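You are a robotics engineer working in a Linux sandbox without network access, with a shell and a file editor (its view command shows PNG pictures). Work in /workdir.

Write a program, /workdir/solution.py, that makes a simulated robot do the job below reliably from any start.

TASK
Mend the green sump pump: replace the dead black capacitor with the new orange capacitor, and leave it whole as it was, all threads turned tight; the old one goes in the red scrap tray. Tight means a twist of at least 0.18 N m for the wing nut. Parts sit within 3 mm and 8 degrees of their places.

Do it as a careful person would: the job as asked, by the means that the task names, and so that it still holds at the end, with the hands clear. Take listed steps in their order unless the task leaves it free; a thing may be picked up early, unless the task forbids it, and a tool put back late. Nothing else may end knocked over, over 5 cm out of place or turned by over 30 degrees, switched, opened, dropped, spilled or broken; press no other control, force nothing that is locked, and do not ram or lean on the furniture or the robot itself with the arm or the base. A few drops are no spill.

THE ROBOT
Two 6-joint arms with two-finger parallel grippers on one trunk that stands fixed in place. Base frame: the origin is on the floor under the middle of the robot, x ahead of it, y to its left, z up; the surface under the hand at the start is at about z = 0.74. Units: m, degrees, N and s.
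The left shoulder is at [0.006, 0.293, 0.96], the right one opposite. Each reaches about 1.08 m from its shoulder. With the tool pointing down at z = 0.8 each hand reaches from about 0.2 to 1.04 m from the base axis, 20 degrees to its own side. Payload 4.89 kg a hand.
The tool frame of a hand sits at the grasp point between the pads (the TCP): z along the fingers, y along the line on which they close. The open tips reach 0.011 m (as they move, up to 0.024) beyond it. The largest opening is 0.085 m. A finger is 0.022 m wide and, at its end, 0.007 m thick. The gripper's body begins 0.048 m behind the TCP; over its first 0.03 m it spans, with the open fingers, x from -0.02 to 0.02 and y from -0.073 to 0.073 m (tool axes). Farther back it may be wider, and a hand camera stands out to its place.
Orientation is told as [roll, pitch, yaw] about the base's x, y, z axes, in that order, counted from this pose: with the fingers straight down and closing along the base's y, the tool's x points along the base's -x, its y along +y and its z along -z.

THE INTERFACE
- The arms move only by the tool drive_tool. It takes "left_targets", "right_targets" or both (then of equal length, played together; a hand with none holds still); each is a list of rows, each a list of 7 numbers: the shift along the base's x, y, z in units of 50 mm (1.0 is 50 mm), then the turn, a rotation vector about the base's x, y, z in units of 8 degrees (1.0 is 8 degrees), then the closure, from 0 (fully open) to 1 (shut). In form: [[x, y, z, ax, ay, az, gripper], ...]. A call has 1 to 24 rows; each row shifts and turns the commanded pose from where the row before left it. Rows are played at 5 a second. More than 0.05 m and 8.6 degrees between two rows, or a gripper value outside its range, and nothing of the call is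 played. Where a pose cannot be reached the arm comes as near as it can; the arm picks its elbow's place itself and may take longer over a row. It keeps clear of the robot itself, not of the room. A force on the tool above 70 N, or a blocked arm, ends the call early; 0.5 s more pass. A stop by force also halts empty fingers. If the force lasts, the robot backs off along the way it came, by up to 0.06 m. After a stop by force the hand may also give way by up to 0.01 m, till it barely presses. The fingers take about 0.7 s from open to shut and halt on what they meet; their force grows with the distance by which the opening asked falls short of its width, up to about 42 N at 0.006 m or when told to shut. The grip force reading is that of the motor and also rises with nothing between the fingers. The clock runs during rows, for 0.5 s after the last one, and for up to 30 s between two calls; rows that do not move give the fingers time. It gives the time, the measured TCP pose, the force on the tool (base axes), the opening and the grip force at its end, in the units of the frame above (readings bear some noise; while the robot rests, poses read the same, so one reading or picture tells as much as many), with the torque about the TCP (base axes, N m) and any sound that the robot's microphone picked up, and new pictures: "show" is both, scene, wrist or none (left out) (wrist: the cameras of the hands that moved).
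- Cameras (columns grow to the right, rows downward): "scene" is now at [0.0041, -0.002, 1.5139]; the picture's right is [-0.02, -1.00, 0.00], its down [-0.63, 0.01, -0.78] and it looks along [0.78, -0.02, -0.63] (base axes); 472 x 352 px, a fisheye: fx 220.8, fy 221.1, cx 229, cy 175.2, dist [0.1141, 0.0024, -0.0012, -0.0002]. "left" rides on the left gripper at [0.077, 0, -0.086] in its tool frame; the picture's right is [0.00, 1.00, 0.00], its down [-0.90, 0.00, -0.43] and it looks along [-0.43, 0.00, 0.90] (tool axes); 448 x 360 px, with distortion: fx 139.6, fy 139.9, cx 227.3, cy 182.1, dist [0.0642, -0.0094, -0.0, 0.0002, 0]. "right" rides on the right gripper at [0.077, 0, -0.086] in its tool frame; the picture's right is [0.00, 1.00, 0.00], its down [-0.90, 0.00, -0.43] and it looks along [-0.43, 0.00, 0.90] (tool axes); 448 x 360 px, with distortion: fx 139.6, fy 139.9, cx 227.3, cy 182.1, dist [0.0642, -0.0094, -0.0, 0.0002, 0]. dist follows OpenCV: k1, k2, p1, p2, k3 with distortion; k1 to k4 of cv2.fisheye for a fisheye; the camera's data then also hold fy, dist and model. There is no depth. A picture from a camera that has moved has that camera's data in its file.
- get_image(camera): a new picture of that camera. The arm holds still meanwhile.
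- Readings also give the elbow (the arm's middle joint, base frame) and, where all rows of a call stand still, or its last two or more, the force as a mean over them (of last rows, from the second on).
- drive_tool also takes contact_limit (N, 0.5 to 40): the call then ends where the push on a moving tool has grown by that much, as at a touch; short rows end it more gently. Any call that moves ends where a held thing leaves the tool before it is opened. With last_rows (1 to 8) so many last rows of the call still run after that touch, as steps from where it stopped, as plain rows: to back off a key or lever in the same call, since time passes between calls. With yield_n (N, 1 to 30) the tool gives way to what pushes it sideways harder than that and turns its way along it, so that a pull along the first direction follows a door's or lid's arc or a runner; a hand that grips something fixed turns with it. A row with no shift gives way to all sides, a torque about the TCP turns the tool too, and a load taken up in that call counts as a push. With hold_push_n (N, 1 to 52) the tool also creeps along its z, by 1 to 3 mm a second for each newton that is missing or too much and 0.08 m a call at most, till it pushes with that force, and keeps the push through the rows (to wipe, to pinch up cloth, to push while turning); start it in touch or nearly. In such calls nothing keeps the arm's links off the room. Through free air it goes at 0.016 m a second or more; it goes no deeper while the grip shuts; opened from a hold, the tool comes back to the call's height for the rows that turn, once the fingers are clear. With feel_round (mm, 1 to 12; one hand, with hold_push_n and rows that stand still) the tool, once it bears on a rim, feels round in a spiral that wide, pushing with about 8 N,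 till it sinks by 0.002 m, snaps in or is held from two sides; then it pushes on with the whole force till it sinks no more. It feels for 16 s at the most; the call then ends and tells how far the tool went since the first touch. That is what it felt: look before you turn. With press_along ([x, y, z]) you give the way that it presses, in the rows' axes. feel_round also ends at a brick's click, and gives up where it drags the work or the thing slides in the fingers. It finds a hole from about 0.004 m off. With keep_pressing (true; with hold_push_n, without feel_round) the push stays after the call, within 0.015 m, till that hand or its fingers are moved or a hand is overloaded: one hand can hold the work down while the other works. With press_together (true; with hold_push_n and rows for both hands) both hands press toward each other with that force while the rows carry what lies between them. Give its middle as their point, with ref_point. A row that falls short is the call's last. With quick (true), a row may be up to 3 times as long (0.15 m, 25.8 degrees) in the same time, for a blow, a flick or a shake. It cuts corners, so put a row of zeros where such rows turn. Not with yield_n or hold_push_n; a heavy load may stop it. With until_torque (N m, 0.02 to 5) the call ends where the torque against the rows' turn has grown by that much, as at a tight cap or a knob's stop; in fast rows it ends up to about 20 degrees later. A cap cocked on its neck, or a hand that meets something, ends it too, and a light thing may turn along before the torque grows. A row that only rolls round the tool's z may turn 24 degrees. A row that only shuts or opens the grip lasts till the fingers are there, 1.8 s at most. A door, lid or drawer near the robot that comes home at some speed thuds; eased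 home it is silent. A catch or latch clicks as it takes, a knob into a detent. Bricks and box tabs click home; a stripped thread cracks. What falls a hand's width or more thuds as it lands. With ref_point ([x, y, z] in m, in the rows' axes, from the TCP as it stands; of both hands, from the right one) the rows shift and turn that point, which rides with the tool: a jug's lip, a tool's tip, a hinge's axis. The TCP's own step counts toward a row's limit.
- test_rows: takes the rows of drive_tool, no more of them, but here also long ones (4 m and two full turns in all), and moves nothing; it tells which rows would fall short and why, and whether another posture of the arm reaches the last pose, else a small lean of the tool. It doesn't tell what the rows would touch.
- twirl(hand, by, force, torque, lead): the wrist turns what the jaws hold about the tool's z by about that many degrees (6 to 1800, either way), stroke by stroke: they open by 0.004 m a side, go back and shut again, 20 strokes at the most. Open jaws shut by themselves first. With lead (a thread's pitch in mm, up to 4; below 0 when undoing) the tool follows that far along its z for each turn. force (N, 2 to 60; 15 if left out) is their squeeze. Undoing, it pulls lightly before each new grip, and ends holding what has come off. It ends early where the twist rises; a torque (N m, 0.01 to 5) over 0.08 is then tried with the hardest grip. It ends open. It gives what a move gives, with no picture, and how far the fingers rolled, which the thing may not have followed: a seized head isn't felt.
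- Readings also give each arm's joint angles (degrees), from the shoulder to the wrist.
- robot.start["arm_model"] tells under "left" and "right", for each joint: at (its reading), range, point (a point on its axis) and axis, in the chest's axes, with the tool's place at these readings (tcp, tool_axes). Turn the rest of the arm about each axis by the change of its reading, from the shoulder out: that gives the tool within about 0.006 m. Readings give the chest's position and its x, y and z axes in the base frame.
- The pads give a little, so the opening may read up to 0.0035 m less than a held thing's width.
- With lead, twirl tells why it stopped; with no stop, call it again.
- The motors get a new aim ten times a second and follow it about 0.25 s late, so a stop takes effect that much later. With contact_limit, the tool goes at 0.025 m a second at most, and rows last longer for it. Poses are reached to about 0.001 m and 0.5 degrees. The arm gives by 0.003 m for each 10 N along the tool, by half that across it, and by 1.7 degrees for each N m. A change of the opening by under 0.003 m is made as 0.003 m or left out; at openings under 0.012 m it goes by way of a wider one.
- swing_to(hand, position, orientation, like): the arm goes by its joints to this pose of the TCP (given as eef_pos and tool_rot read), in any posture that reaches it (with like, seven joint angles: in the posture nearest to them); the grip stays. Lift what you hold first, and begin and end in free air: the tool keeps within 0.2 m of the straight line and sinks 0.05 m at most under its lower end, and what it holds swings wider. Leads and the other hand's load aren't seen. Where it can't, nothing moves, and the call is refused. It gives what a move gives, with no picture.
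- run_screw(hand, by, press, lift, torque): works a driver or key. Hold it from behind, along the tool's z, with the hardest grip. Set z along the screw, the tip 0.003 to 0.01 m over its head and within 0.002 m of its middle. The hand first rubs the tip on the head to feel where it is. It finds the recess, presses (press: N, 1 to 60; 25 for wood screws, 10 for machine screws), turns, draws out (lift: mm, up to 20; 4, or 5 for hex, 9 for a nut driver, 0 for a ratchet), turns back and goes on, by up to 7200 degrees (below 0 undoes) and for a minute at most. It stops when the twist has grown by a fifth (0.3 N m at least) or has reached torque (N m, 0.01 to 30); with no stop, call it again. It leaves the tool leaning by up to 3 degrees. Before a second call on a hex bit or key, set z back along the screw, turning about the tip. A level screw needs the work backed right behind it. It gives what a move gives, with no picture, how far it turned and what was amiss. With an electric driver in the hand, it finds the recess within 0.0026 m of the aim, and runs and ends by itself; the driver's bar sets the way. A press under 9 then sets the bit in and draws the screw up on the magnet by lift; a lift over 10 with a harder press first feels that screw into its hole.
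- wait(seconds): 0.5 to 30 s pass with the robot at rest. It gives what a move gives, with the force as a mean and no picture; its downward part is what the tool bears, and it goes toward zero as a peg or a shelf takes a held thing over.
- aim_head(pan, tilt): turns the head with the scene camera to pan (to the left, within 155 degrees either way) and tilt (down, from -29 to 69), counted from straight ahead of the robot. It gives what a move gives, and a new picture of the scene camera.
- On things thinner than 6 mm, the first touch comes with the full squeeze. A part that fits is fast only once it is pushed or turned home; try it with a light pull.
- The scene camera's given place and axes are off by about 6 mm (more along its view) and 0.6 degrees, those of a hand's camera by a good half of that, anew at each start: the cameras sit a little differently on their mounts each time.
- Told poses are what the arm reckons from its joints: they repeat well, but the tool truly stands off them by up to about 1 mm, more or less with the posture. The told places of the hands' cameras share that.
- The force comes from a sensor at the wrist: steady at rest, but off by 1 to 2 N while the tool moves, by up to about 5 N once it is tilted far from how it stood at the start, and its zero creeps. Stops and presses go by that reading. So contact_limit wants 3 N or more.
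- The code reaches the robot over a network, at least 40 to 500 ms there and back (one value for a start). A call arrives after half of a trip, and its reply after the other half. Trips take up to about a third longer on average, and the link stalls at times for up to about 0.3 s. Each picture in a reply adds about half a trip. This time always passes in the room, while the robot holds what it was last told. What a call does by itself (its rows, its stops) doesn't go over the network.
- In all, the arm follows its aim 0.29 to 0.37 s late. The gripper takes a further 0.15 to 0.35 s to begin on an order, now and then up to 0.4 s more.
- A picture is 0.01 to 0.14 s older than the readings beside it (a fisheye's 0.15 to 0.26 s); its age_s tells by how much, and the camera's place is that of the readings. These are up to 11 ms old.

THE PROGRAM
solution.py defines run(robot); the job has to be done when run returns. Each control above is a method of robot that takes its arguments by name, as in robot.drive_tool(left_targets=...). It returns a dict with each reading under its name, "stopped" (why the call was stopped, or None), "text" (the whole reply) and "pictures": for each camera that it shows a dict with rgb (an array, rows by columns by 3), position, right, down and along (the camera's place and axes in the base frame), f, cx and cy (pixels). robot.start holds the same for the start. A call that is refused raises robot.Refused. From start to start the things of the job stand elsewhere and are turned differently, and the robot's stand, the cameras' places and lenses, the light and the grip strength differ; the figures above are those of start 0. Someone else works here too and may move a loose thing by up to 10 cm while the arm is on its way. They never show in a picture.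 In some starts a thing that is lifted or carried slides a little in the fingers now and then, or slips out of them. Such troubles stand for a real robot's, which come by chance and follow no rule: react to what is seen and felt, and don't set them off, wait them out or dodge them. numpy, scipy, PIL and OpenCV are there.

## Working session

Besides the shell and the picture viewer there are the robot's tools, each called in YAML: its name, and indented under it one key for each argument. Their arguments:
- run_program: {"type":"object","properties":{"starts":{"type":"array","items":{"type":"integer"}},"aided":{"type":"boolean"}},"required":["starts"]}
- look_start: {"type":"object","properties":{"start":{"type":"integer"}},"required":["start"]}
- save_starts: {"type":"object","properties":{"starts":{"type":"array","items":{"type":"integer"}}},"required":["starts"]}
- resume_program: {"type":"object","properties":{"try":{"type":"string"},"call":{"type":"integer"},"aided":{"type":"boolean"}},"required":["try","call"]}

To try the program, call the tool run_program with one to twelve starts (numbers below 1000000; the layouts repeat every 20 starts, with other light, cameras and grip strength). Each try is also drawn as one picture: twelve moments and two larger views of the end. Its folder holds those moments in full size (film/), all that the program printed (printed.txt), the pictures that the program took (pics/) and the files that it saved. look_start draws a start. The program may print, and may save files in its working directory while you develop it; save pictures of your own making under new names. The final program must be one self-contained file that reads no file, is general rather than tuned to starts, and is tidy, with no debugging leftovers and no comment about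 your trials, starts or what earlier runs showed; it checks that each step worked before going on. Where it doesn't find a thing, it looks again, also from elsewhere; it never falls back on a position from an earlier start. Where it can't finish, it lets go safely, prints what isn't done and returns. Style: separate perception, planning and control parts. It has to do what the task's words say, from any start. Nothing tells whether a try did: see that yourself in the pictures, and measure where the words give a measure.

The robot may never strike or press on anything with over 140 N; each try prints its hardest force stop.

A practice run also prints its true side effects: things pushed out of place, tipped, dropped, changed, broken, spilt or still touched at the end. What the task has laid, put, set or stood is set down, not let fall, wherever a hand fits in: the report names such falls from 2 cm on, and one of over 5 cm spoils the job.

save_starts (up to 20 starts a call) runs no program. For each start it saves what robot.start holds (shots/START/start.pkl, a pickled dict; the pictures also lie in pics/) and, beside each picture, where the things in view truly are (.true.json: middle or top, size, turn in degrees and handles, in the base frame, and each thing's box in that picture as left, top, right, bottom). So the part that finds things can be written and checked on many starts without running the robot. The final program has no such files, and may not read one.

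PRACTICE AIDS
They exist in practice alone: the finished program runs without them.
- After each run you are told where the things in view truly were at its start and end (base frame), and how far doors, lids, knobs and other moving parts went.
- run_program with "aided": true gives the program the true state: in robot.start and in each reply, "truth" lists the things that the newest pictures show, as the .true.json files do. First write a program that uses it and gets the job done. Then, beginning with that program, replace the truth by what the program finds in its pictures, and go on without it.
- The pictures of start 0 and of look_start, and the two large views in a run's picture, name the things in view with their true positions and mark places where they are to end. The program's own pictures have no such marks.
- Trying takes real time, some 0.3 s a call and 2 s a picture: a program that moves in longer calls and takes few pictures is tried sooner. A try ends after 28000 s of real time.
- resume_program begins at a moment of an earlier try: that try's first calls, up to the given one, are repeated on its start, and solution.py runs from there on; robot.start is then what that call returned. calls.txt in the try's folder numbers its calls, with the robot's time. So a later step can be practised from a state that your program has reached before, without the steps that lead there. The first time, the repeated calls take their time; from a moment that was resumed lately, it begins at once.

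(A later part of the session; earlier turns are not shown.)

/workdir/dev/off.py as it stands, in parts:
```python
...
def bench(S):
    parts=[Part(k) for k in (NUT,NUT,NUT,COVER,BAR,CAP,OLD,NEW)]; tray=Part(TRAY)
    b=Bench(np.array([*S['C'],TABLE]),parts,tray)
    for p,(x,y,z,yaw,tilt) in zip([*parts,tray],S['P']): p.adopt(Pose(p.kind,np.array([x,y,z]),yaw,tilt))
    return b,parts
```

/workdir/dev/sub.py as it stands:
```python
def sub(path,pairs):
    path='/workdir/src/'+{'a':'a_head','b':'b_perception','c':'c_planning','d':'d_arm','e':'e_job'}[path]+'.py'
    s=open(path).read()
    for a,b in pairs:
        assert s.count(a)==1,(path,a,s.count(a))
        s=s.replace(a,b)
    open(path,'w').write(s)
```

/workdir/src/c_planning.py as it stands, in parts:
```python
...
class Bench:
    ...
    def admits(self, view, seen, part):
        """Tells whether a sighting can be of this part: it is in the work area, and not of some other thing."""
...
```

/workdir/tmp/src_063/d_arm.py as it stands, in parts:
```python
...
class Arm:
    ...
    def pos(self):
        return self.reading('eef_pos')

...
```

```bash
cd /workdir; sed -n 330,720p src/e_job.py
```

```text
        route = plan()
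        for _ in range(3):
            if route is None or part.fitted:
                break
            self.use(route.take.side)
            settled = self.measure(part, self.look_closely(part, route.take))
            route = plan()
            if settled and route and route.take.side == self.arm.side:
                break
        if route:
            self.use(route.take.side)
            self.grip(part, route.take)
        return route

    def carry(self, route, height):
        """Brings the held part that high over its goal. Gives the TCP at which it would rest there."""
        load, grasp = self.load, route.put
        kind, axes = load.part.kind, grasp.axes @ load.axes
        foot = route.goal + UP * foot_height(kind, axes) - at_height(axes[:, 2], 0.0) * kind.height / 2
        tcp = foot - grasp.axes @ load.offset
        self.travel(tcp + UP * height, grasp.yaw, grasp.lean)
        return tcp

    def release(self):
        """Opens the jaws and draws them up off the part."""
        arm, load, self.load = self.arm, self.load, None
        kind = load.part.kind
        arm.jaws(max(kind.opening, arm.width + 0.015)).pause().play()
        self.rise(kind.height - kind.tips + 0.02)

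    def set_down(self, route):
        """Sets the held part down at the route's goal, and looks how it has come to rest."""
        part = self.load.part
        if route is None:
            raise Failure(f'no place was found for the {part.kind.name}')
        tcp = self.carry(route, 0.03)
        if not self.lower(tcp, 6.0 if part.kind is COVER else 3.5, beyond=0.02, careful=[0.0]):
            raise Mishap(f'the {part.kind.name} found nothing to stand on')
        part.adopt(Pose(part.kind, route.goal, bearing(self.arm.axes @ self.load.axes[:, 1]) - 90))
        self.release()
        if abs(route.put.pitch) > STEEP:
            self.hover(route.goal + UP * 0.11, route.put.yaw)
        if not self.sight(part, route.goal, 0.06):
            raise Mishap(f'the {part.kind.name} is not where it was set down')

    def put_aside(self):
        """Sets the held part down on a free spot."""
        part, grasp = self.load.part, self.load.grasp
        self.set_down(self.bench.plan_set_down(part, grasp, self.bench.parking_places(part, {grasp.side, self.main})))

    def park(self, part, next_side):
        """Brings a part to a free spot at which that arm can take it up."""
        sides = [self.main] if part.fitted else sorted(ARM_AXIS, key=lambda side: side != nearest_side(part.pos))
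        route = self.take(part, lambda: self.bench.plan_parking(part, sides, next_side))
        if route:
            self.lift(route.take.backing(part))
            self.set_down(route)
        else:
            self.drag(part, sides)

    def drag(self, part, sides):
        """Draws a part that the jaws can't get round out of its corner, with the shut fingers pressed on it."""
        plan = None if part.aloft or part.kind in (NUT, COVER) else self.bench.plan_dragging(part, sides)
        if plan is None:
            self.bench.barred.clear()
            raise Mishap(f'no way was found to move the {part.kind.name}')
        grasp, shift = plan
        arm, backing = self.use(grasp.side), grasp.backing(part)
        if not self.measure(part, self.look_closely(part, grasp)):
            return
        self.travel(grasp.atop(part) + backing + UP * 0.008, grasp.yaw, grasp.lean, 0.0)
        self.close_in(backing)
        self.lower(arm.aim, 4.5, beyond=part.top - part.base[2] + 0.008)
        start = arm.pos
        arm.to(start - UP * 0.0015).play(loaded=True)
        arm.to(arm.aim + shift, 0.005).play(contact_limit=15.0)
        part.pos = part.pos + at_height(arm.pos - start, 0.0)
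        self.rise(0.04)

    def fetch(self, part, plan, side):
        """Grips a part on the route that plan() gives. Where there is none, it first parks the part for that arm."""
        for _ in range(9):
            route = self.take(part, plan)
            if route:
                return route
            self.park(part, side)
        raise Failure(f'no way was found to bring the {part.kind.name} to its place')

    def feel_in(self, tcp, slide):
        """Lowers the held part into its seat, and feels around for the way in if it bears on a rim.

        The part may have slid down in the fingers, by as much as slide.
        """
        arm, kind = self.arm, self.load.part.kind
        free_force, rim = arm.force, kind.entry + slide
        for nudge in NUDGES:
            goal = tcp + (*nudge, 0.0)
            for _ in range(4):
                touched = self.lower(goal, 6.0 if kind is COVER else 4.0, beyond=0.007, careful=[rim, slide, 0.0])
                if not touched and not kind.squeeze:
                    raise Mishap(f'the {kind.name} found no seat')
                if arm.pos[2] - tcp[2] < kind.play + slide:
                    return
                push = (arm.force - free_force)[:2]
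                if np.linalg.norm(push) < 1.0:
                    break
                goal = at_height(arm.pos[:2] + push / np.linalg.norm(push) * 0.0007, tcp[2])
            self.expect_free(arm.to(at_height(arm.aim, tcp[2] + rim + 0.003), 0.004).play())
        raise Mishap(f'the {kind.name} did not go in')

    def touch_top(self, part, grasp):
        """Lowers the shut fingers on a part in the pump, and notes its height. Tells whether it is there."""
        top = grasp.tcp(0.0, part.home, part.kind.height + grasp.corner)
        self.arm.jaws(0.0).play()
        touched = self.lower(top, 4.0, beyond=0.005, careful=[0.002])
        height = self.arm.pos[2] - top[2]
        there = touched and -0.0025 < height < part.kind.entry + 0.006
        if there:
            part.pos = part.home + UP * height
        return there

    def press_home(self, part, grasp):
        """Pushes a part into its seat, and checks that it is there; the clamp bar has to snap."""
        arm, kind = self.arm, part.kind
        free_force = arm.force[2]
        if not self.touch_top(part, grasp):
            raise Mishap(f'the {kind.name} is not in the pump')
        start, snapped = arm.pos[2], False
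        for _ in range(16 if part.pos[2] - part.home[2] < kind.entry - 0.001 else 0):
            arm.to(arm.aim - UP * 0.002, 0.001).pause().play(loaded=True)
            snapped = arm.heard('snap')
            if snapped or arm.force[2] - free_force > kind.press:
                break
        sunk = start - arm.pos[2]
        part.pos = part.pos - UP * sunk
        self.rise(arm.pos[2] - arm.aim[2] + 0.02)
        if part.pos[2] - part.home[2] > 0.002 or (kind is BAR and not snapped and sunk < 0.0009):
            raise Mishap(f'the {kind.name} did not go home')
        part.pos = part.home

    # ---------------------------------------------------------------- wing nuts

    @staticmethod
    def fork(nut, grasp, turns_out):
        """TCP that brings the jaws to the height of the wings of a nut that is so many turns out."""
        foot = at_height(nut.home, TABLE + NUT_TIGHT + PITCH * np.clip(turns_out, 0.0, STUD_TURNS - 1))
        return grasp.tcp(NUT.width, foot, FORK_TIPS)

    def stroke(self, yaw, step=23.5, torque=None):
        """Rolls to this yaw with the wings between the jaws. Tells whether a rising twist ended it."""
        options = {'until_torque': torque} if torque else {}
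        for _ in range(4):
            stop = self.arm.jaws(FORK_GAP).roll(yaw, step).pause().play(loaded=True, contact_limit=12.0, **options)
            if stop in ('twist', None):
                return stop == 'twist'
            if stop != 'empty':
                raise Mishap('the hand met something at a wing nut')
        return False

    def wind_back(self, tcp, yaw, lean, opening=FORK_OPEN):
        """Opens the jaws and rolls them round the standing nut."""
        self.expect_free(self.arm.jaws(opening).roll(yaw).to(tcp, lean=lean).play())

    def unscrew(self, nut):
        """Turns a wing nut off its thread, and lifts it off the stud."""
        arm, grasp = self.use(self.main), self.bench.pump_grasp(self.main, nut)
        low, high = heading(arm.side, nut.home) + np.array([-ROLL_RANGE, ROLL_RANGE])
        inward = 60.0 if nut.turns > STUD_TURNS - 1 else 0.0      # frees a nut that is caught on the thread's end
        lowest = low + inward + FORK_SLACK * bool(inward)
        self.travel(grasp.over(nut), lowest + (nut.yaw + 90 - lowest) % 180, grasp.lean, FORK_OPEN)
        if not self.spot(arm.look(), nut, nut.pos, 0.006):
            raise Mishap('a wing nut is not where it was')
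        if self.lower(self.fork(nut, grasp, nut.turns), 5.0):
            raise Mishap('the fingers met something above a wing nut')
        wings = arm.yaw - inward
        if inward:
            self.stroke(wings - FORK_SLACK, 14.0, 0.25)
            nut.turns = STUD_TURNS - inward / 360
        elif nut.turns == 0:
            self.stroke(wings + 35, 7.0)
        for extra in range(8):
            to_go = max(1.5 * inward, (STUD_TURNS - 0.3 + extra / 2 - nut.turns) * 360)
            to_go += (grasp.yaw + 90 - wings - to_go + 1) % 180 - 1
            while to_go > 1:
                if wings > high - FORK_SLACK - 1:
                    wings -= 360
                    self.wind_back(self.fork(nut, grasp, nut.turns + 0.5), low, grasp.lean)
                end = max(low, min(high, wings + to_go + FORK_SLACK))
                if self.stroke(end, torque=0.25):
                    raise Mishap('a wing nut jams')
                turned, wings = end - FORK_SLACK - wings, end - FORK_SLACK
                to_go -= turned
                nut.turns += turned / 360
            self.wind_back(arm.aim, arm.legal_yaw(grasp.yaw, nut.home), grasp.lean, NUT.opening)
            nut.pos, nut.yaw = nut.home, grasp.yaw
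            self.grip(nut, grasp)
            stop = arm.to(arm.aim + UP * 0.009, 0.002).play(contact_limit=7.0)
            if stop != 'touch':
                self.expect_free(stop)
                self.lift()
                return
            self.load = None
            wings = low + (wings - low) % 180
            arm.jaws(NUT.opening).to(self.fork(nut, grasp, nut.turns), 0.01).roll(wings).play()
        raise Failure('a wing nut does not come off')

    def tighten(self, nut, grasp):
        """Runs a nut that sits on its stud down the thread, and turns it till the twist is high enough."""
        arm = self.arm
        low, high = heading(arm.side, nut.home) + np.array([-ROLL_RANGE, ROLL_RANGE])
        self.load, nut.turns = None, STUD_TURNS
        arm.jaws(NUT.opening).pause().play()
        arm.to(self.fork(nut, grasp, STUD_TURNS), 0.01).roll(high - (high - arm.yaw - 90) % 180).pause().play()
        zero, creep = arm.twist, 0.0
        while arm.twist - zero < TIGHT_TORQUE:
            if nut.turns < -4:
                nut.turns = STUD_TURNS
                raise Mishap('a wing nut turns without drawing tight')
            if arm.yaw < low + 1:
                back = 180.0 if creep > 0 else 2 * ROLL_RANGE
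                self.wind_back(self.fork(nut, grasp, nut.turns - 0.5), arm.yaw + back, grasp.lean)
                nut.turns -= (-back % 180) / 360
            before = arm.yaw
            if arm.twist - zero > 0.1:
                self.stroke(max(low, before - 3), 1.5)
            elif creep > 0:
                self.stroke(max(low, before - 5), 2.5)
                creep -= 5
            elif self.stroke(low, 23.5 if nut.turns > 2 else 14.0, 0.12):
                creep = 60.0
            nut.turns -= (before - arm.yaw) / 360
        if nut.turns > 1.5:
            raise Mishap('a wing nut drew tight too soon')
        print(f'Wing nut {self.nuts.index(nut) + 1} is tight at {arm.twist - zero:.2f} N m.')
        nut.pos, nut.turns = at_height(nut.home, TABLE + NUT_TIGHT), 0.0
        arm.jaws(FORK_OPEN).pause().play()
        self.expect_free(arm.to(grasp.over(nut), 0.012).pause().play())

    # ---------------------------------------------------------------- the steps

    def remove(self, part):
        if part.fitted and part.kind is NUT:
            self.unscrew(part)
            self.put_aside()
        elif part.aloft:
            self.park(part, self.main)

    def refit(self, part):
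        """Puts a part into the pump and makes it fast. One that went in badly is taken out first."""
        self.remove(part)
        bench, kind = self.bench, part.kind

        def plan():
            pitches = up_to(18 if kind is NUT else 6)
            return None if part.tilt else bench.plan_transfer(self.main, part, part.home, pitches)

        route = self.fetch(part, plan, self.main)
        before = self.load_sag()
        self.lift()
        tcp = self.carry(route, kind.entry + 0.016)
        slide = self.load_sag() - before
        self.feel_in(tcp, slide if slide > 0.003 and kind is not BAR else 0.0)
        part.fitted, part.pos = True, part.home
        if kind is NUT:
            self.tighten(part, route.put)
        else:
            part.yaw = bench.yaw + 90
            self.release()
            self.press_home(part, route.put)

    def find_tray(self):
        if not self.sight(self.tray, self.tray.pos, 0.15):
            self.search(self.tray, self.tray.pos)

    def scrap(self, old):
        """Sets the dead capacitor down in the middle of the tray."""
        bench = self.bench
        if bench.in_tray(old.middle):
            return

        def plan():
            sides = [self.main] if old.fitted else sorted(ARM_AXIS, key=lambda side: side != self.arm.side)
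            goal = bench.floor(self.tray.pos)
            return first(bench.plan_transfer(side, old, goal, up_to(6 if old.fitted else 24)) for side in sides)

        route = self.fetch(old, plan, nearest_side(self.tray.pos))
        self.lift(route.take.backing(old))
        self.carry(route, 0.09)
        self.find_tray()
        route = bench.plan_set_down(old, route.put, [bench.floor(self.tray.pos)])
        if route is None:
            raise Mishap('the tray is out of reach')
        self.set_down(route)
        if not bench.in_tray(old.middle):
            raise Mishap('the dead capacitor is not in the tray')

    def check_tray(self, old):
        self.scrap(old)
        self.use(nearest_side(self.tray.pos))
        self.hover(self.tray.pos + UP * 0.13, 0.0, FULL_OPENING)
        self.find_tray()
        if not self.sight(old, self.bench.floor(self.tray.pos), 0.07) or not self.bench.in_tray(old.middle):
            raise Mishap('the dead capacitor is not seen in the tray')

    # ---------------------------------------------------------------- when something goes wrong

    def persist(self, step, part):
        trouble = None
        for _ in range(ATTEMPTS):
            try:
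                if trouble:
                    self.recover(part, trouble)
                return step(part)
            except Mishap as mishap:
                trouble = mishap
                print(f'Trouble: {mishap}.')
        raise Failure('the trouble keeps coming back')

    def free_hand(self):
        """Sets down what the hand still holds, or draws the open jaws away. Tells whether it held something."""
        arm = self.arm
        if self.holding():
            self.lift()
            self.put_aside()
            return True
        self.load = None
        arm.jaws(max(arm.width + 0.008, FORK_OPEN)).pause().play()
        self.rise(0.04)
        return False

    def recover(self, part, trouble):
        """Frees the hand, and finds out where the part now is."""
        slipped = self.load is not None
        if self.free_hand() or part is None or isinstance(trouble, Blocked):
            return
        if self.old.fitted and all(nut.fitted and nut.turns == 0 for nut in self.nuts):
            self.survey(None)
            return
        near = self.arm.pos if slipped else part.middle
        if not slipped and not part.fitted:
            self.misses.append((part, part.middle))
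        if not ((slipped or part.fitted) and self.sits_in_pump(part)):
            part.fitted = False
            self.use(nearest_side(near))
            self.search(part, near)

    def sits_in_pump(self, part):
        """Tells whether a part is in its seat or at the mouth of it. Small ones are looked for, the others felt for."""
        arm, kind = self.use(self.main), part.kind
        grasp = self.bench.pump_grasp(self.main, part)
        part.adopt(Pose(kind, part.home + UP * kind.entry, self.bench.yaw + 90))
        part.fitted = True
        self.travel(grasp.over(part), grasp.yaw, grasp.lean, kind.opening)
        if kind not in (NUT, BAR):
            there = self.touch_top(part, grasp)
            self.rise(0.02)
            return there
        part.pos = part.home - UP * PITCH * (STUD_TURNS - np.clip(part.turns, 0, STUD_TURNS) if kind is NUT else 0.0)
        seen = first(self.spot(arm.look(), part, part.pos, 0.008))
        if seen and kind is NUT:
            part.yaw = seen.yaw
        return seen is not None and abs(wrap(seen.yaw - part.yaw, 180)) < 8

    def withdraw(self):
        """Leaves the hand empty and out of the way, as far as that can be done."""
        for action in [self.free_hand] * 2 * bool(self.load) + [self.free_hand, self.rest]:
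            try:
                action()
            except (Mishap, Failure, self.robot.Refused) as trouble:
                print(f'Trouble: {trouble}.')


def run(robot):
    job = Job(robot)
    steps = job.steps()
    try:
        while steps:
            _, step, part = steps[0]
            job.persist(step, part)
            steps.pop(0)
    except (Failure, robot.Refused) as trouble:
        print(f'Stopped: {trouble}.')
    finally:
        job.withdraw()
        print('Not done: ' + '; '.join(name for name, _, _ in steps) + '.' if steps else 'The pump is mended.')
```

```bash
cd /workdir; cat > /tmp/ed.py <<'EOF'
from sub import sub
sub('c',[("min((gaps - spheres[:, 3:]).min(), (below","min((gaps - spheres[:, 3:]).min(initial=1.0), (below")])
sub('e',[("""                if not found.aloft or self.bench.admits(view, found, part):
""","""                if found.pos[2] < best.pos[2] + 0.045 and (not found.aloft or self.bench.admits(view, found, part)):
""")])
EOF
cd dev; PYTHONPATH=. python3 /tmp/ed.py; cd ..; cat dev/mk.sh; cat dev/lab_close.py; cat dev/lab.py; awk 'length>120' src/*
```

```text
#!/bin/bash
cd /workdir
S="src/a_head.py src/b_perception.py src/c_planning.py src/d_arm.py src/e_job.py"
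case $1 in
 dev) cat $S > solution.py; echo "LAST = {}" >> solution.py; cat dev/dbg.py >> solution.py;;
 drop) cat $S > solution.py; echo "LAST = {}" >> solution.py; cat dev/dbg.py dev/inject.py $2 >> solution.py;;
 lab) cat $S > solution.py; echo "LAST = {}" >> solution.py; cat dev/dbg.py dev/inject.py dev/lab.py $2 >> solution.py;;
 final) cat $S > solution.py;;
esac
python3 -c "import solution" && echo built
CONFIG={'seed':2,'kinds':['nut'],'n':8,'close':1}
# recovery lab: drop one kind of part again and again on its real way, and fetch it back each time
def near_truth(part,point):
    c=[t for t in truth_of(part,LAST['truth']) if 'centre' in t and not (part.kind is NUT and t['centre'][2]>0.925 and t['tilt']<3 and part.pos[2]<0.9)]
    return min(c,key=lambda t:np.linalg.norm(np.array(t['centre'])-point)) if c else None
def lab(robot):
    job=Job(robot); rng=np.random.default_rng(zlib.crc32(np.asarray(robot.start['pictures']['scene']['rgb']).tobytes())+CONFIG['seed'])
    job.persist(job.survey,None); b=job.bench; dropper=LAST['dropper']
    name=CONFIG['kinds'][LAST['k']%len(CONFIG['kinds'])]
    part={'nut':job.nuts[int(rng.integers(3))],'new':job.new,'cap':job.cap,'bar':job.bar,'old':job.old,'cover':job.cover}[name]
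    for p in [part] if name=='nut' else job.parts[:{'new':6,'cover':4,'bar':5,'cap':6,'old':6}[name]]: job.persist(job.remove,p)
    if name in ('new',): job.persist(job.scrap,job.old)
    R={}
    def pick(part):
        if part.kind is OLD:
            R['r']=job.fetch(part,lambda:first(b.plan_transfer(s,part,b.floor(job.tray.pos),up_to(6 if part.fitted else 24)) for s in ([job.main] if part.fitted else ARM_AXIS)),nearest_side(job.tray.pos))
        else:
            job.remove(part)
            R['r']=job.fetch(part,lambda:None if part.tilt else b.plan_transfer(job.main,part,part.home,up_to(18 if part.kind is NUT else 6)),job.main)
        job.lift()
    job.persist(pick,part)
    for trial in range(CONFIG['n']):
        route=R['r']; k=int(rng.integers(0,1000))
        try:
            if CONFIG.get('seat'):
                job.carry(route,part.kind.entry+rng.uniform(0.002,0.016)); dropper.armed=1; job.expect_free(job.arm.to(job.arm.aim+UP*0.002).pause().play())
            elif CONFIG.get('close'):
                job.travel(at_height(b.centre+rng.uniform(0.062,0.085)*unit(rng.uniform(60,300))+0.6*part.kind.radius*0,TABLE+0.225+np.linalg.norm(job.load.offset)),job.arm.yaw); dropper.armed=1; job.expect_free(job.arm.to(job.arm.aim+UP*0.002).pause().play())
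            elif part.kind is OLD:
                job.travel(at_height(b.centre+rng.uniform(0.02,0.12)*unit(bearing(job.tray.pos-b.centre)),TABLE+0.26),job.arm.yaw); dropper.armed=1; job.carry(route,0.09)
            elif part.kind is not NEW and rng.random()<0.5:
                job.carry(route,part.kind.entry+0.016); dropper.armed=k
                job.carry(b.plan_set_down(part,route.put,b.parking_places(part,{job.main})),0.03)
            else:
                dropper.armed=k; job.carry(route,part.kind.entry+0.016)
        except Mishap: pass
        dropper.armed=None
        n0=LAST['spy'].n; state=[]
        def step(part):
            if not state: state.append(1); raise Mishap('lab')
            if len(state)==1:
                t=near_truth(part,part.middle)
                state.append(f"{name} n{n0} "+(f"{np.round((np.array(t['centre'])-b.centre)*100).astype(int).tolist()} t{t['tilt']:.0f} e{np.linalg.norm(t['centre']-part.middle)*1000:.0f}".replace(', ',',') if t else '?')+f" b{part.tilt} m{LAST.get('merit',0):.2f}"); LAST['merit']=0
            pick(part)
        del MSG[:]
        try: job.persist(step,part); res='ok'
        except Failure as f: res=f'FAIL {f}'
        t=near_truth(part,job.arm.pos)
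        _print(state[1] if len(state)>1 else f'{name} n{n0}',res,f"+{LAST['spy'].n-n0}",f"t{t['tilt']:.0f}" if t and t['tilt']>4 else '','|'.join(MSG[1:]))
        if res!='ok': break
    job.withdraw()
MSG=[]
def print(*a):
    if str(a[0]).startswith(('calls','DROP')): return
    MSG.append(' '.join([w for w in str(a[0])[9:-1].split() if w not in 'the wing nut new dead capacitor cushion cap clamp bar cover was to a'.split()][:3])+f"@{LAST['spy'].n}")
class Armed:
    def __init__(s, robot): s._r=robot; s.start=robot.start; s.Refused=robot.Refused; s.armed=None
    def __getattr__(s, name): return getattr(s._r,name)
    def drive_tool(s, **kw):
        if s.armed is None: return s._r.drive_tool(**kw)
        job=LAST['job']; key=[k for k in kw if k.endswith('_targets')][0]; rows=kw[key]
        moving=[i for i,r in enumerate(rows) if np.abs(r[:6]).max()>0.01] or [0]
        if len(rows)==24 and s.armed%5==0: s.armed=s.armed//5*5+1; return s._r.drive_tool(**kw)
        k=moving[s.armed//5%len(moving)]; s.armed=None
        g=1-min(0.085,job.load.part.kind.width+0.014)/0.085
        rows=[r if i<k else r[:6]+[g] for i,r in enumerate((rows+[[0]*6+[g]]*4)[:min(24,k+4)])]
        s._r.drive_tool(**{key:rows})
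        res=s._r.drive_tool(**{key:[[0]*6+[kw[key][0][6]]]*2})
        res['stopped']='stopped in row 1: the held thing left the tool'
        return res
_run=lab
_bp=best_pair
def best_pair(seen):
    r=_bp(seen)
    if inspect.currentframe().f_back.f_code.co_name=='search': LAST['merit']=r[0]
    return r
_outer=run
def run(robot):
    LAST['dropper']=Armed(robot); LAST['k']=zlib.crc32(np.asarray(robot.start['pictures']['left']['rgb']).tobytes())
    _outer(LAST['dropper'])

_drag=Job.drag
def drag(self,part,sides):
    MSG.append('DRAG@%d'%LAST['spy'].n) if MSG else None
    _drag(self,part,sides)
Job.drag=drag
```

```bash
cd /workdir; sed -i "1s/.*/CONFIG={'seed':3,'kinds':['cap','new','bar'],'n':5,'close':1}/" dev/lab_close.py; dev/mk.sh lab dev/lab_close.py
```

```text
built
```

run_program:
  starts: [232,233,234,235,236,237,238,239]
  aided: true

```text
start 232: the program ran to its end; ended at 902 s after 368 calls; force stops 0; side effects: none; picture: runs/069_start232/film.png
truly, at the start (base frame, m): new orange capacitor middle [0.864, -0.07, 0.767], turned 19.0 degrees; sump pump cover middle [0.707, -0.08, 0.918], turned -90.0 degrees; wing nut middle [0.763, -0.08, 0.93], turned -90.0 degrees; wing nut middle [0.661, -0.021, 0.93], turned -90.0 degrees; wing nut middle [0.661, -0.139, 0.93], turned -90.0 degrees; red scrap tray top [0.61, 0.089, 0.744], turned -89.0 degrees; red scrap tray middle [0.61, 0.089, 0.755], turned -89.0 degrees; casing tube middle [0.705, 0.33, 0.809], turned -90.0 degrees; green sump pump middle [0.703, -0.092, 0.836], turned -90.0 degrees
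truly, at the end (base frame, m): new orange capacitor middle [0.864, -0.07, 0.767], turned 19.0 degrees; red cushion cap middle [0.695, -0.08, 0.908], turned -90.0 degrees; sump pump cover middle [0.646, -0.281, 0.786], turned -90.0 degrees; clamp bar middle [0.56, 0.006, 0.747], turned 9.0 degrees; wing nut middle [0.515, -0.11, 0.75], turned -66.0 degrees; wing nut middle [0.525, -0.191, 0.75], turned 52.0 degrees; wing nut middle [0.514, 0.009, 0.75], turned 112.0 degrees; red scrap tray top [0.611, 0.098, 0.744], turned -93.0 degrees
bar n144 [-7,-3,0] t0 e1 b0 m0.98 ok +30  
bar n176 [5,-25,0] t0 e1 b0 m1.02 ok +14  
bar n192 [-16,1,1] t90 e3 b0 m0.87 FAIL the trouble keeps coming back +170 t90 stood on its@211|stood on its@232|DRAG@246|no way found@246|stood on its@269|stood on its@293|stood on its@318|stood on its@343|stood on its@362

start 233: the program ran to its end; ended at 751 s after 291 calls; force stops 0; side effects: none; picture: runs/069_start233/film.png
truly, at the start (base frame, m): new orange capacitor middle [0.828, -0.053, 0.767], turned 32.0 degrees; sump pump cover middle [0.707, -0.13, 0.918], turned -90.0 degrees; wing nut middle [0.763, -0.13, 0.93], turned -90.0 degrees; wing nut middle [0.661, -0.071, 0.93], turned -90.0 degrees; wing nut middle [0.661, -0.189, 0.93], turned -90.0 degrees; red scrap tray top [0.593, 0.101, 0.744], turned -110.0 degrees
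truly, at the end (base frame, m): new orange capacitor middle [0.028, -0.203, 0.061], turned -175.0 degrees; red cushion cap middle [0.516, -0.321, 0.746], turned -149.0 degrees; sump pump cover middle [0.648, -0.33, 0.786], turned -90.0 degrees; clamp bar middle [0.358, -0.158, 0.744], turned 173.0 degrees; wing nut middle [0.52, -0.233, 0.746], turned 106.0 degrees; wing nut middle [0.449, -0.167, 0.75], turned 52.0 degrees; wing nut middle [0.519, -0.068, 0.75], turned -49.0 degrees; dead black capacitor middle [0.594, 0.102, 0.771], turned -90.0 degrees; red scrap tray top [0.593, 0.101, 0.744], turned -110.0 degrees
new n168 [14,-32,2] t90 e3 b90 m1.05 ok +32  
new n202 [-30,26,2] t90 e4 b90 m0.89 ok +43  
new n247 FAIL the new capacitor was not found +38 t90

start 234: the program ran to its end; ended at 873 s after 350 calls; force stops 0; side effects: none; picture: runs/069_start234/film.png
truly, at the start (base frame, m): new orange capacitor middle [0.651, -0.226, 0.767], turned 28.0 degrees; sump pump cover middle [0.757, -0.03, 0.918], turned -90.0 degrees; wing nut middle [0.711, 0.029, 0.93], turned -90.0 degrees; wing nut middle [0.711, -0.089, 0.93], turned -90.0 degrees; red scrap tray top [0.618, 0.179, 0.744], turned -80.0 degrees; red scrap tray middle [0.618, 0.179, 0.755], turned -80.0 degrees
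truly, at the end (base frame, m): new orange capacitor middle [0.651, -0.226, 0.767], turned 28.0 degrees; red cushion cap middle [0.745, -0.03, 0.908], turned -90.0 degrees; sump pump cover middle [0.776, -0.258, 0.786], turned 0.0 degrees; clamp bar middle [0.581, -0.148, 0.756], turned -57.0 degrees; wing nut middle [0.565, -0.059, 0.75], turned -66.0 degrees; wing nut middle [0.642, 0.112, 0.746], turned 66.0 degrees; red scrap tray top [0.618, 0.179, 0.744], turned -80.0 degrees
bar n151 [-16,-12,2] t90 e314 b0 m0.73 FAIL the trouble keeps coming back +195 t90 is not where@171|is not where@190|is not where@214|is not where@231|is not where@259|is not where@282|is not where@314|is not where@346

start 235: the program ran to its end; ended at 1576 s after 670 calls; force stops 0; side effects: none; picture: runs/069_start235/film.png
truly, at the start (base frame, m): new orange capacitor middle [0.594, -0.104, 0.767], turned -101.0 degrees; sump pump cover middle [0.707, 0.02, 0.918], turned -90.0 degrees; wing nut middle [0.763, 0.02, 0.93], turned -90.0 degrees; wing nut middle [0.661, 0.079, 0.93], turned -90.0 degrees; wing nut middle [0.661, -0.039, 0.93], turned -90.0 degrees; red scrap tray top [0.575, 0.202, 0.744], turned -96.0 degrees; casing tube middle [0.705, 0.43, 0.809], turned -90.0 degrees; red scrap tray middle [0.575, 0.202, 0.755], turned -96.0 degrees; green sump pump middle [0.704, 0.008, 0.836], turned -90.0 degrees
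truly, at the end (base frame, m): new orange capacitor middle [0.594, -0.104, 0.767], turned -101.0 degrees; red cushion cap middle [0.715, 0.231, 0.746], turned 1.0 degrees; sump pump cover middle [0.406, 0.23, 0.786], turned -90.0 degrees; clamp bar middle [0.419, -0.053, 0.744], turned -90.0 degrees; wing nut middle [0.515, 0.05, 0.75], turned 71.0 degrees; wing nut middle [0.515, -0.03, 0.75], turned 52.0 degrees; wing nut middle [0.455, 0.11, 0.75], turned -38.0 degrees; dead black capacitor middle [0.695, 0.02, 0.883], turned -90.0 degrees; red scrap tray top [0.575, 0.202, 0.744], turned -96.0 degrees
cap n165 [-2,-11,1] t180 e4 b180 m1.08 ok +63  
cap n230 [7,-30,1] t180 e2 b180 m1.06 ok +84  left fingers@263
cap n316 [-13,2,1] t0 e2 b0 m1.11 ok +16  
cap n334 [-23,-6,1] t180 e3 b180 m0.97 ok +85  fingers did not@358
cap n421 [-8,-6,1] t0 e2 b0 m1.12 ok +232  fingers did not@461|fingers did not@484|fingers did not@513|fingers did not@590

start 236: the program ran to its end; ended at 696 s after 270 calls; force stops 0; side effects: sump cap new on the floor; picture: runs/069_start236/film.png
truly, at the start (base frame, m): new orange capacitor middle [0.648, -0.127, 0.767], turned 95.0 degrees; sump pump cover middle [0.757, 0.02, 0.918], turned -90.0 degrees; wing nut middle [0.813, 0.02, 0.93], turned -90.0 degrees; wing nut middle [0.711, -0.039, 0.93], turned -90.0 degrees; red scrap tray top [0.652, 0.214, 0.744], turned -83.0 degrees; red scrap tray middle [0.652, 0.214, 0.755], turned -83.0 degrees
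truly, at the end (base frame, m): red cushion cap middle [0.776, 0.271, 0.746], turned 0.0 degrees; sump pump cover middle [0.467, 0.241, 0.786], turned -90.0 degrees; clamp bar middle [0.475, 0.031, 0.744], turned -90.0 degrees; wing nut middle [0.566, 0.051, 0.75], turned 71.0 degrees; wing nut middle [0.566, -0.03, 0.75], turned 52.0 degrees; wing nut middle [0.525, 0.12, 0.75], turned -46.0 degrees; dead black capacitor middle [0.651, 0.214, 0.771], turned -90.0 degrees; red scrap tray top [0.652, 0.214, 0.744], turned -83.0 degrees
new n175 [-1,-27,2] t90 e2 b90 m1.07 ok +49  
new n226 FAIL the new capacitor was not found +39 t90

start 237: the program ran to its end; ended at 800 s after 298 calls; force stops 0; side effects: none; picture: runs/069_start237/film.png
truly, at the start (base frame, m): new orange capacitor middle [0.799, 0.149, 0.767], turned -161.0 degrees; sump pump cover middle [0.757, 0.02, 0.918], turned -90.0 degrees; wing nut middle [0.813, 0.02, 0.93], turned -90.0 degrees; wing nut middle [0.711, 0.079, 0.93], turned -90.0 degrees; wing nut middle [0.711, -0.039, 0.93], turned -90.0 degrees; red scrap tray top [0.747, 0.266, 0.744], turned -120.0 degrees; casing tube middle [0.755, 0.43, 0.809], turned -90.0 degrees; stage diffuser middle [0.665, 0.515, 0.746], turned -90.0 degrees; red scrap tray middle [0.747, 0.266, 0.755], turned -120.0 degrees
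truly, at the end (base frame, m): new orange capacitor middle [0.799, 0.149, 0.767], turned -161.0 degrees; red cushion cap middle [0.745, 0.02, 0.908], turned -90.0 degrees; sump pump cover middle [0.637, -0.15, 0.786], turned -89.0 degrees; clamp bar middle [0.496, 0.12, 0.744], turned -36.0 degrees; wing nut middle [0.565, 0.05, 0.75], turned 69.0 degrees; wing nut middle [0.586, 0.14, 0.75], turned 63.0 degrees; wing nut middle [0.565, -0.03, 0.75], turned -49.0 degrees; dead black capacitor middle [0.745, 0.02, 0.883], turned -90.0 degrees; red scrap tray top [0.747, 0.266, 0.744], turned -120.0 degrees
bar n148 [-2,11,0] t0 e5 b0 m1.01 ok +30  
bar n180 [1,10,0] t180 e5 b0 m1.01 ok +32 t180 
bar n214 [-8,15,0] t0 e6 b0 m1.00 ok +14  
bar n230 [-21,9,0] t180 e5 b0 m0.97 ok +18 t180 
bar n250 [-5,-5,0] t0 e5 b0 m0.90 ok +31  DRAG@263

start 238: the program ran to its end; ended at 796 s after 307 calls; force stops 0; side effects: none; picture: runs/069_start238/film.png
truly, at the start (base frame, m): new orange capacitor middle [0.63, -0.112, 0.767], turned 58.0 degrees; sump pump cover middle [0.757, -0.03, 0.918], turned -90.0 degrees; wing nut middle [0.813, -0.03, 0.93], turned -90.0 degrees; wing nut middle [0.711, 0.029, 0.93], turned -90.0 degrees; wing nut middle [0.711, -0.089, 0.93], turned -90.0 degrees; red scrap tray top [0.8, 0.155, 0.744], turned -66.0 degrees
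truly, at the end (base frame, m): new orange capacitor middle [0.63, -0.112, 0.767], turned 58.0 degrees; red cushion cap middle [0.745, -0.031, 0.908], turned -90.0 degrees; sump pump cover middle [0.735, -0.239, 0.786], turned 0.0 degrees; clamp bar middle [0.769, 0.046, 0.747], turned 167.0 degrees; wing nut middle [0.566, -0.06, 0.75], turned -83.0 degrees; wing nut middle [0.566, 0.02, 0.75], turned 55.0 degrees; wing nut middle [0.616, -0.191, 0.75], turned -49.0 degrees; dead black capacitor middle [0.745, -0.031, 0.883], turned -90.0 degrees; red scrap tray top [0.8, 0.155, 0.744], turned -66.0 degrees
bar n145 [-7,6,1] t90 e3 b0 m0.87 FAIL the trouble keeps coming back +158 t90 stood on its@163|stood on its@180|stood on its@202|is not where@224|DRAG@236|hand met something@240|DRAG@253|hand met something@257|DRAG@276|hand met something@280|DRAG@303|no way found@303

start 239: the program ran to its end; ended at 1503 s after 504 calls; force stops 0; side effects: sump cap new was dropped, not set down; picture: runs/069_start239/film.png
truly, at the start (base frame, m): new orange capacitor middle [0.492, -0.009, 0.767], turned 99.0 degrees; sump pump cover middle [0.607, -0.08, 0.918], turned -90.0 degrees; wing nut middle [0.663, -0.08, 0.93], turned -90.0 degrees; wing nut middle [0.561, -0.021, 0.93], turned -90.0 degrees; wing nut middle [0.561, -0.139, 0.93], turned -90.0 degrees; red scrap tray top [0.517, 0.131, 0.744], turned -87.0 degrees; green sump pump middle [0.603, -0.092, 0.836], turned -90.0 degrees; casing tube middle [0.605, 0.33, 0.809], turned -90.0 degrees; red scrap tray middle [0.517, 0.131, 0.755], turned -87.0 degrees
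truly, at the end (base frame, m): new orange capacitor middle [0.334, -0.071, 0.767], turned 156.0 degrees; red cushion cap middle [0.415, -0.29, 0.746], turned -135.0 degrees; sump pump cover middle [0.545, -0.303, 0.786], turned 180.0 degrees; clamp bar middle [0.278, -0.26, 0.744], turned 32.0 degrees; wing nut middle [0.358, -0.187, 0.746], turned -132.0 degrees; wing nut middle [0.434, -0.21, 0.75], turned 51.0 degrees; wing nut middle [0.424, -0.038, 0.75], turned 63.0 degrees; dead black capacitor middle [0.516, 0.131, 0.771], turned -90.0 degrees; red scrap tray top [0.517, 0.131, 0.744], turned -87.0 degrees; casing tube middle [0.605, 0.33, 0.809], turned -90.0 degrees
new n170 [-26,-11,2] t90 e9 b90 m0.98 ok +48  
new n220 [-31,-1,2] t90 e1 b90 m0.84 ok +89  arm fell short@241|arm fell short@256
new n311 [-29,-10,2] t90 e2 b90 m1.08 ok +76  arm fell short@340
new n389 [-27,-5,2] t90 e1 b90 m0.96 ok +48  
new n439 [-9,0,2] t90 e3 b90 m1.09 ok +49
```

```bash
cd /workdir; python3 dev/story.py 069_start232 192 240 | cut -c1-260; cat dev/story.py
```

```text
192 lab r[649 -124 993] r[-0 0 -70] w0.0 F[-0 1 -0] stopped in row 1: the held thing left the tool B(737 -328 740 y110 t0) T(537 -73 747 y-38 t90)
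193 lab/recover/free_hand r[649 -124 993] r[-0 0 -70] w40.0 B(737 -328 740 y110 t0) T(537 -73 747 y-38 t90)
194 lab/recover/free_hand/rise r[648 -124 1032] r[-0 0 -70] w40.0 B(737 -328 740 y110 t0) T(537 -73 747 y-38 t90)
195 lab/recover/sits_in_pump r[694 -80 976] r[0 0 90] w34.0 B(694 -81 923 y90 t0) T(537 -73 747 y-38 t90)
196 lab/recover/sits_in_pump/view B(694 -81 915 y90 t0) T(537 -73 747 y-38 t90)
197 lab/recover/search r[648 -73 1050] r[0 0 -0] w85.2 B(694 -81 915 y90 t0) T(537 -73 747 y-38 t90)
198 lab/recover/search/view B(694 -81 915 y90 t0) T(537 -73 747 y-38 t90)
199 lab/recover/search r[648 -174 1051] r[0 0 -0] w85.2 B(694 -81 915 y90 t0) T(537 -73 747 y-38 t90)
200 lab/recover/search/view B(694 -81 915 y90 t0) T(537 -73 747 y-38 t90)
201 lab/recover/search r[714 -80 1050] r[0 0 -0] w85.2 B(694 -81 915 y90 t0) T(537 -73 747 y-38 t90)
202 lab/recover/search/view B(694 -81 915 y90 t0) T(537 -73 747 y-38 t90)
204 ep/pick/park/take/look_closely r[536 -72 792] r[0 -0 142] w33.6 B(537 -73 740 y142 t0) T(537 -73 747 y-38 t90)
205 ck/park/take/look_closely/view B(537 -73 740 y142 t0) T(537 -73 747 y-38 t90)
206 ep/pick/park/take/look_closely r[536 -72 793] r[0 -0 -38] w33.6 B(537 -73 740 y142 t0) T(537 -73 747 y-38 t90)
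207 ck/park/take/look_closely/view B(537 -73 740 y142 t0) T(537 -73 747 y-38 t90)
208 /pick/park/take/grip/reach_for r[533 -69 792] r[0 -0 -37] w23.6 B(534 -70 740 y143 t0) T(537 -73 747 y-38 t90)
209 park/take/grip/reach_for/lower r[534 -69 766] r[0 -0 -37] w23.6 B(534 -70 740 y143 t0) T(537 -73 747 y-38 t90)
211 lab/step/pick/park/take/grip r[543 -57 775] r[0 -0 -37] w20.0 B(534 -70 740 y143 t0) T(543 -64 747 y-38 t90)
212 lab/recover/free_hand r[543 -57 775] r[0 -0 -37] w40.0 B(534 -70 740 y143 t0) T(543 -64 747 y-38 t90)
213 lab/recover/free_hand/rise r[543 -57 815] r[0 -0 -37] w40.0 B(534 -70 740 y143 t0) T(543 -64 747 y-38 t90)
214 lab/recover/search r[533 -20 1050] r[0 0 -0] w85.2 B(534 -70 740 y143 t0) T(543 -64 747 y-38 t90)
215 lab/recover/search/view B(534 -70 740 y143 t0) T(543 -64 747 y-38 t90)
216 lab/recover/search r[534 -119 1050] r[0 0 -0] w85.2 B(534 -70 740 y143 t0) T(543 -64 747 y-38 t90)
217 lab/recover/search/view B(534 -70 740 y143 t0) T(543 -64 747 y-38 t90)
218 lab/recover/search r[713 -80 1049] r[0 0 -0] w85.2 B(534 -70 740 y143 t0) T(543 -64 747 y-38 t90)
219 lab/recover/search/view B(534 -70 740 y143 t0) T(543 -64 747 y-38 t90)
220 lab/recover/search r[594 -271 1050] r[0 0 -0] w85.2 B(534 -70 740 y143 t0) T(543 -64 747 y-38 t90)
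221 lab/recover/search/view B(534 -70 740 y143 t0) T(543 -64 747 y-38 t90)
222 lab/recover/search r[594 110 1050] r[0 0 -0] w85.2 B(534 -70 740 y143 t0) T(543 -64 747 y-38 t90)
223 lab/recover/search/view B(534 -70 740 y143 t0) T(543 -64 747 y-38 t90)
225 ab/step/pick/take/look_closely r[543 -65 792] r[0 -0 143] w33.6 B(543 -64 740 y143 t0) T(543 -64 747 y-38 t90)
226 ep/pick/take/look_closely/view B(543 -64 740 y143 t0) T(543 -64 747 y-38 t90)
227 ab/step/pick/take/look_closely r[543 -65 793] r[-0 0 -37] w33.6 B(543 -64 740 y143 t0) T(543 -64 747 y-38 t90)
228 ep/pick/take/look_closely/view B(543 -64 740 y143 t0) T(543 -64 747 y-38 t90)
229 /step/pick/take/grip/reach_for r[540 -62 793] r[-0 -0 -36] w33.6 B(540 -61 740 y144 t0) T(543 -64 747 y-38 t90)
230 pick/take/grip/reach_for/lower r[540 -62 766] r[-0 0 -36] w33.6 B(540 -61 740 y144 t0) T(543 -64 747 y-38 t90)
232 lab/step/pick/take/grip r[549 -49 774] r[-0 0 -36] w20.0 B(540 -61 740 y144 t0) T(551 -53 747 y-22 t90)
233 lab/recover/free_hand r[549 -49 774] r[-0 0 -36] w40.0 B(540 -61 740 y144 t0) T(551 -52 747 y-22 t90)
234 lab/recover/free_hand/rise r[550 -49 815] r[-0 0 -36] w40.0 B(540 -61 740 y144 t0) T(551 -52 747 y-22 t90)
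235 lab/recover/search r[540 -12 1050] r[0 0 -0] w85.2 B(540 -61 740 y144 t0) T(551 -52 747 y-22 t90)
236 lab/recover/search/view B(540 -61 740 y144 t0) T(551 -52 747 y-22 t90)
237 lab/recover/search r[539 -112 1050] r[0 0 -0] w85.2 B(540 -61 740 y144 t0) T(551 -52 747 y-22 t90)
238 lab/recover/search/view B(540 -61 740 y144 t0) T(551 -52 747 y-22 t90)
239 lab/recover/search r[713 -81 1050] r[0 0 -0] w85.2 B(540 -61 740 y144 t0) T(551 -52 747 y-22 t90)
240 lab/recover/search/view B(540 -61 740 y144 t0) T(551 -52 747 y-22 t90)
"""compact story: one line per phase, with the belief and the truth of the part"""
import sys,pickle,numpy as np
KEY={'wing nut':'wing nut','cover':'cover','clamp bar':'clamp bar','cushion cap':'cushion','dead capacitor':'black','new capacitor':'orange','scrap tray':'tray'}
L=pickle.load(open(f'/workdir/runs/{sys.argv[1]}/log.pkl','rb')); a,b=int(sys.argv[2]),int(sys.argv[3])
SKIP={'play','<lambda>','persist','refit','fetch','first','<genexpr>','remove','look','drive_tool','call','travel','pause','expect_free'}
prev=None; truth={}
rows=[]
for e in L:
    for t in e.get('truth',[]):
        if 'centre' in t: truth.setdefault(t['name'],{})
    if not a<=e['n']<=b: continue
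    tag='/'.join(t for t in e['tags'] if t not in SKIP)[-30:]
    h='left' if 'left_targets' in e['kw'] else 'right' if 'right_targets' in e['kw'] else None
    s=f"{e['n']} {tag}"
    if h:
        f=lambda k,d=0,m=1:' '.join(f'{x*m:.{d}f}' for x in e[h+'_'+k])
        s+=f" {h[0]}[{f('eef_pos',0,1000)}] r[{f('tool_rot')}] w{e[h+'_width']*1000:.1f}"
        if e['stopped']: s+=f" F[{f('ft_force')}] "+('touch' if 'as was asked' in e['stopped'] else e['stopped'][:70])
    if e['part'] and e['part'][1] is not None:
        n,p,yaw,fit,tilt=e['part']
        s+=f" B({p[0]*1000:.0f} {p[1]*1000:.0f} {p[2]*1000:.0f} y{yaw:.0f} t{tilt})"
        c=[t for t in e.get('truth',[]) if KEY[n] in t['name'] and 'centre' in t]
        if c:
            t=min(c,key=lambda t:np.linalg.norm(np.array(t['centre'])-p)); q=np.array(t['centre'])*1000
            s+=f" T({q[0]:.0f} {q[1]:.0f} {q[2]:.0f} y{t['yaw']:.0f} t{t['tilt']:.0f})"
    if h or not rows or rows[-1][0]!=tag:
        if rows and rows[-1][0]==tag and not rows[-1][2]: rows.pop()
        rows.append((tag,s,bool(h and e['stopped'])))
for r in rows: print(r[1])
```

```bash
cd /workdir; grep -l "stood on its" runs/*/printed.txt | head -30; grep -h "stood on its" runs/0[0-6][0-8]*/printed.txt | cut -c1-220 | head -30; grep -h "left the fingers" runs/*/printed.txt | sed 's/@.*//' | sort | uniq -c | sort -rn | head
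```

```text
runs/069_start232/printed.txt
runs/069_start238/printed.txt
      4 Trouble: the wing nut left the fingers.
      2 Trouble: the wing nut left the fingers. [n43]
      2 Trouble: the wing nut left the fingers. [n42]
      2 Trouble: the cover left the fingers.
      2 Trouble: the clamp bar left the fingers. [n128]
      2     raise Mishap(f'the {self.load.part.kind.name} left the fingers')
      1 the wing nut left the fingers; trying again 228.0
      1 the cushion cap left the fingers; trying again 482.6
      1 Trouble: the wing nut left the fingers. [n88]
      1 Trouble: the wing nut left the fingers. [n86]
```

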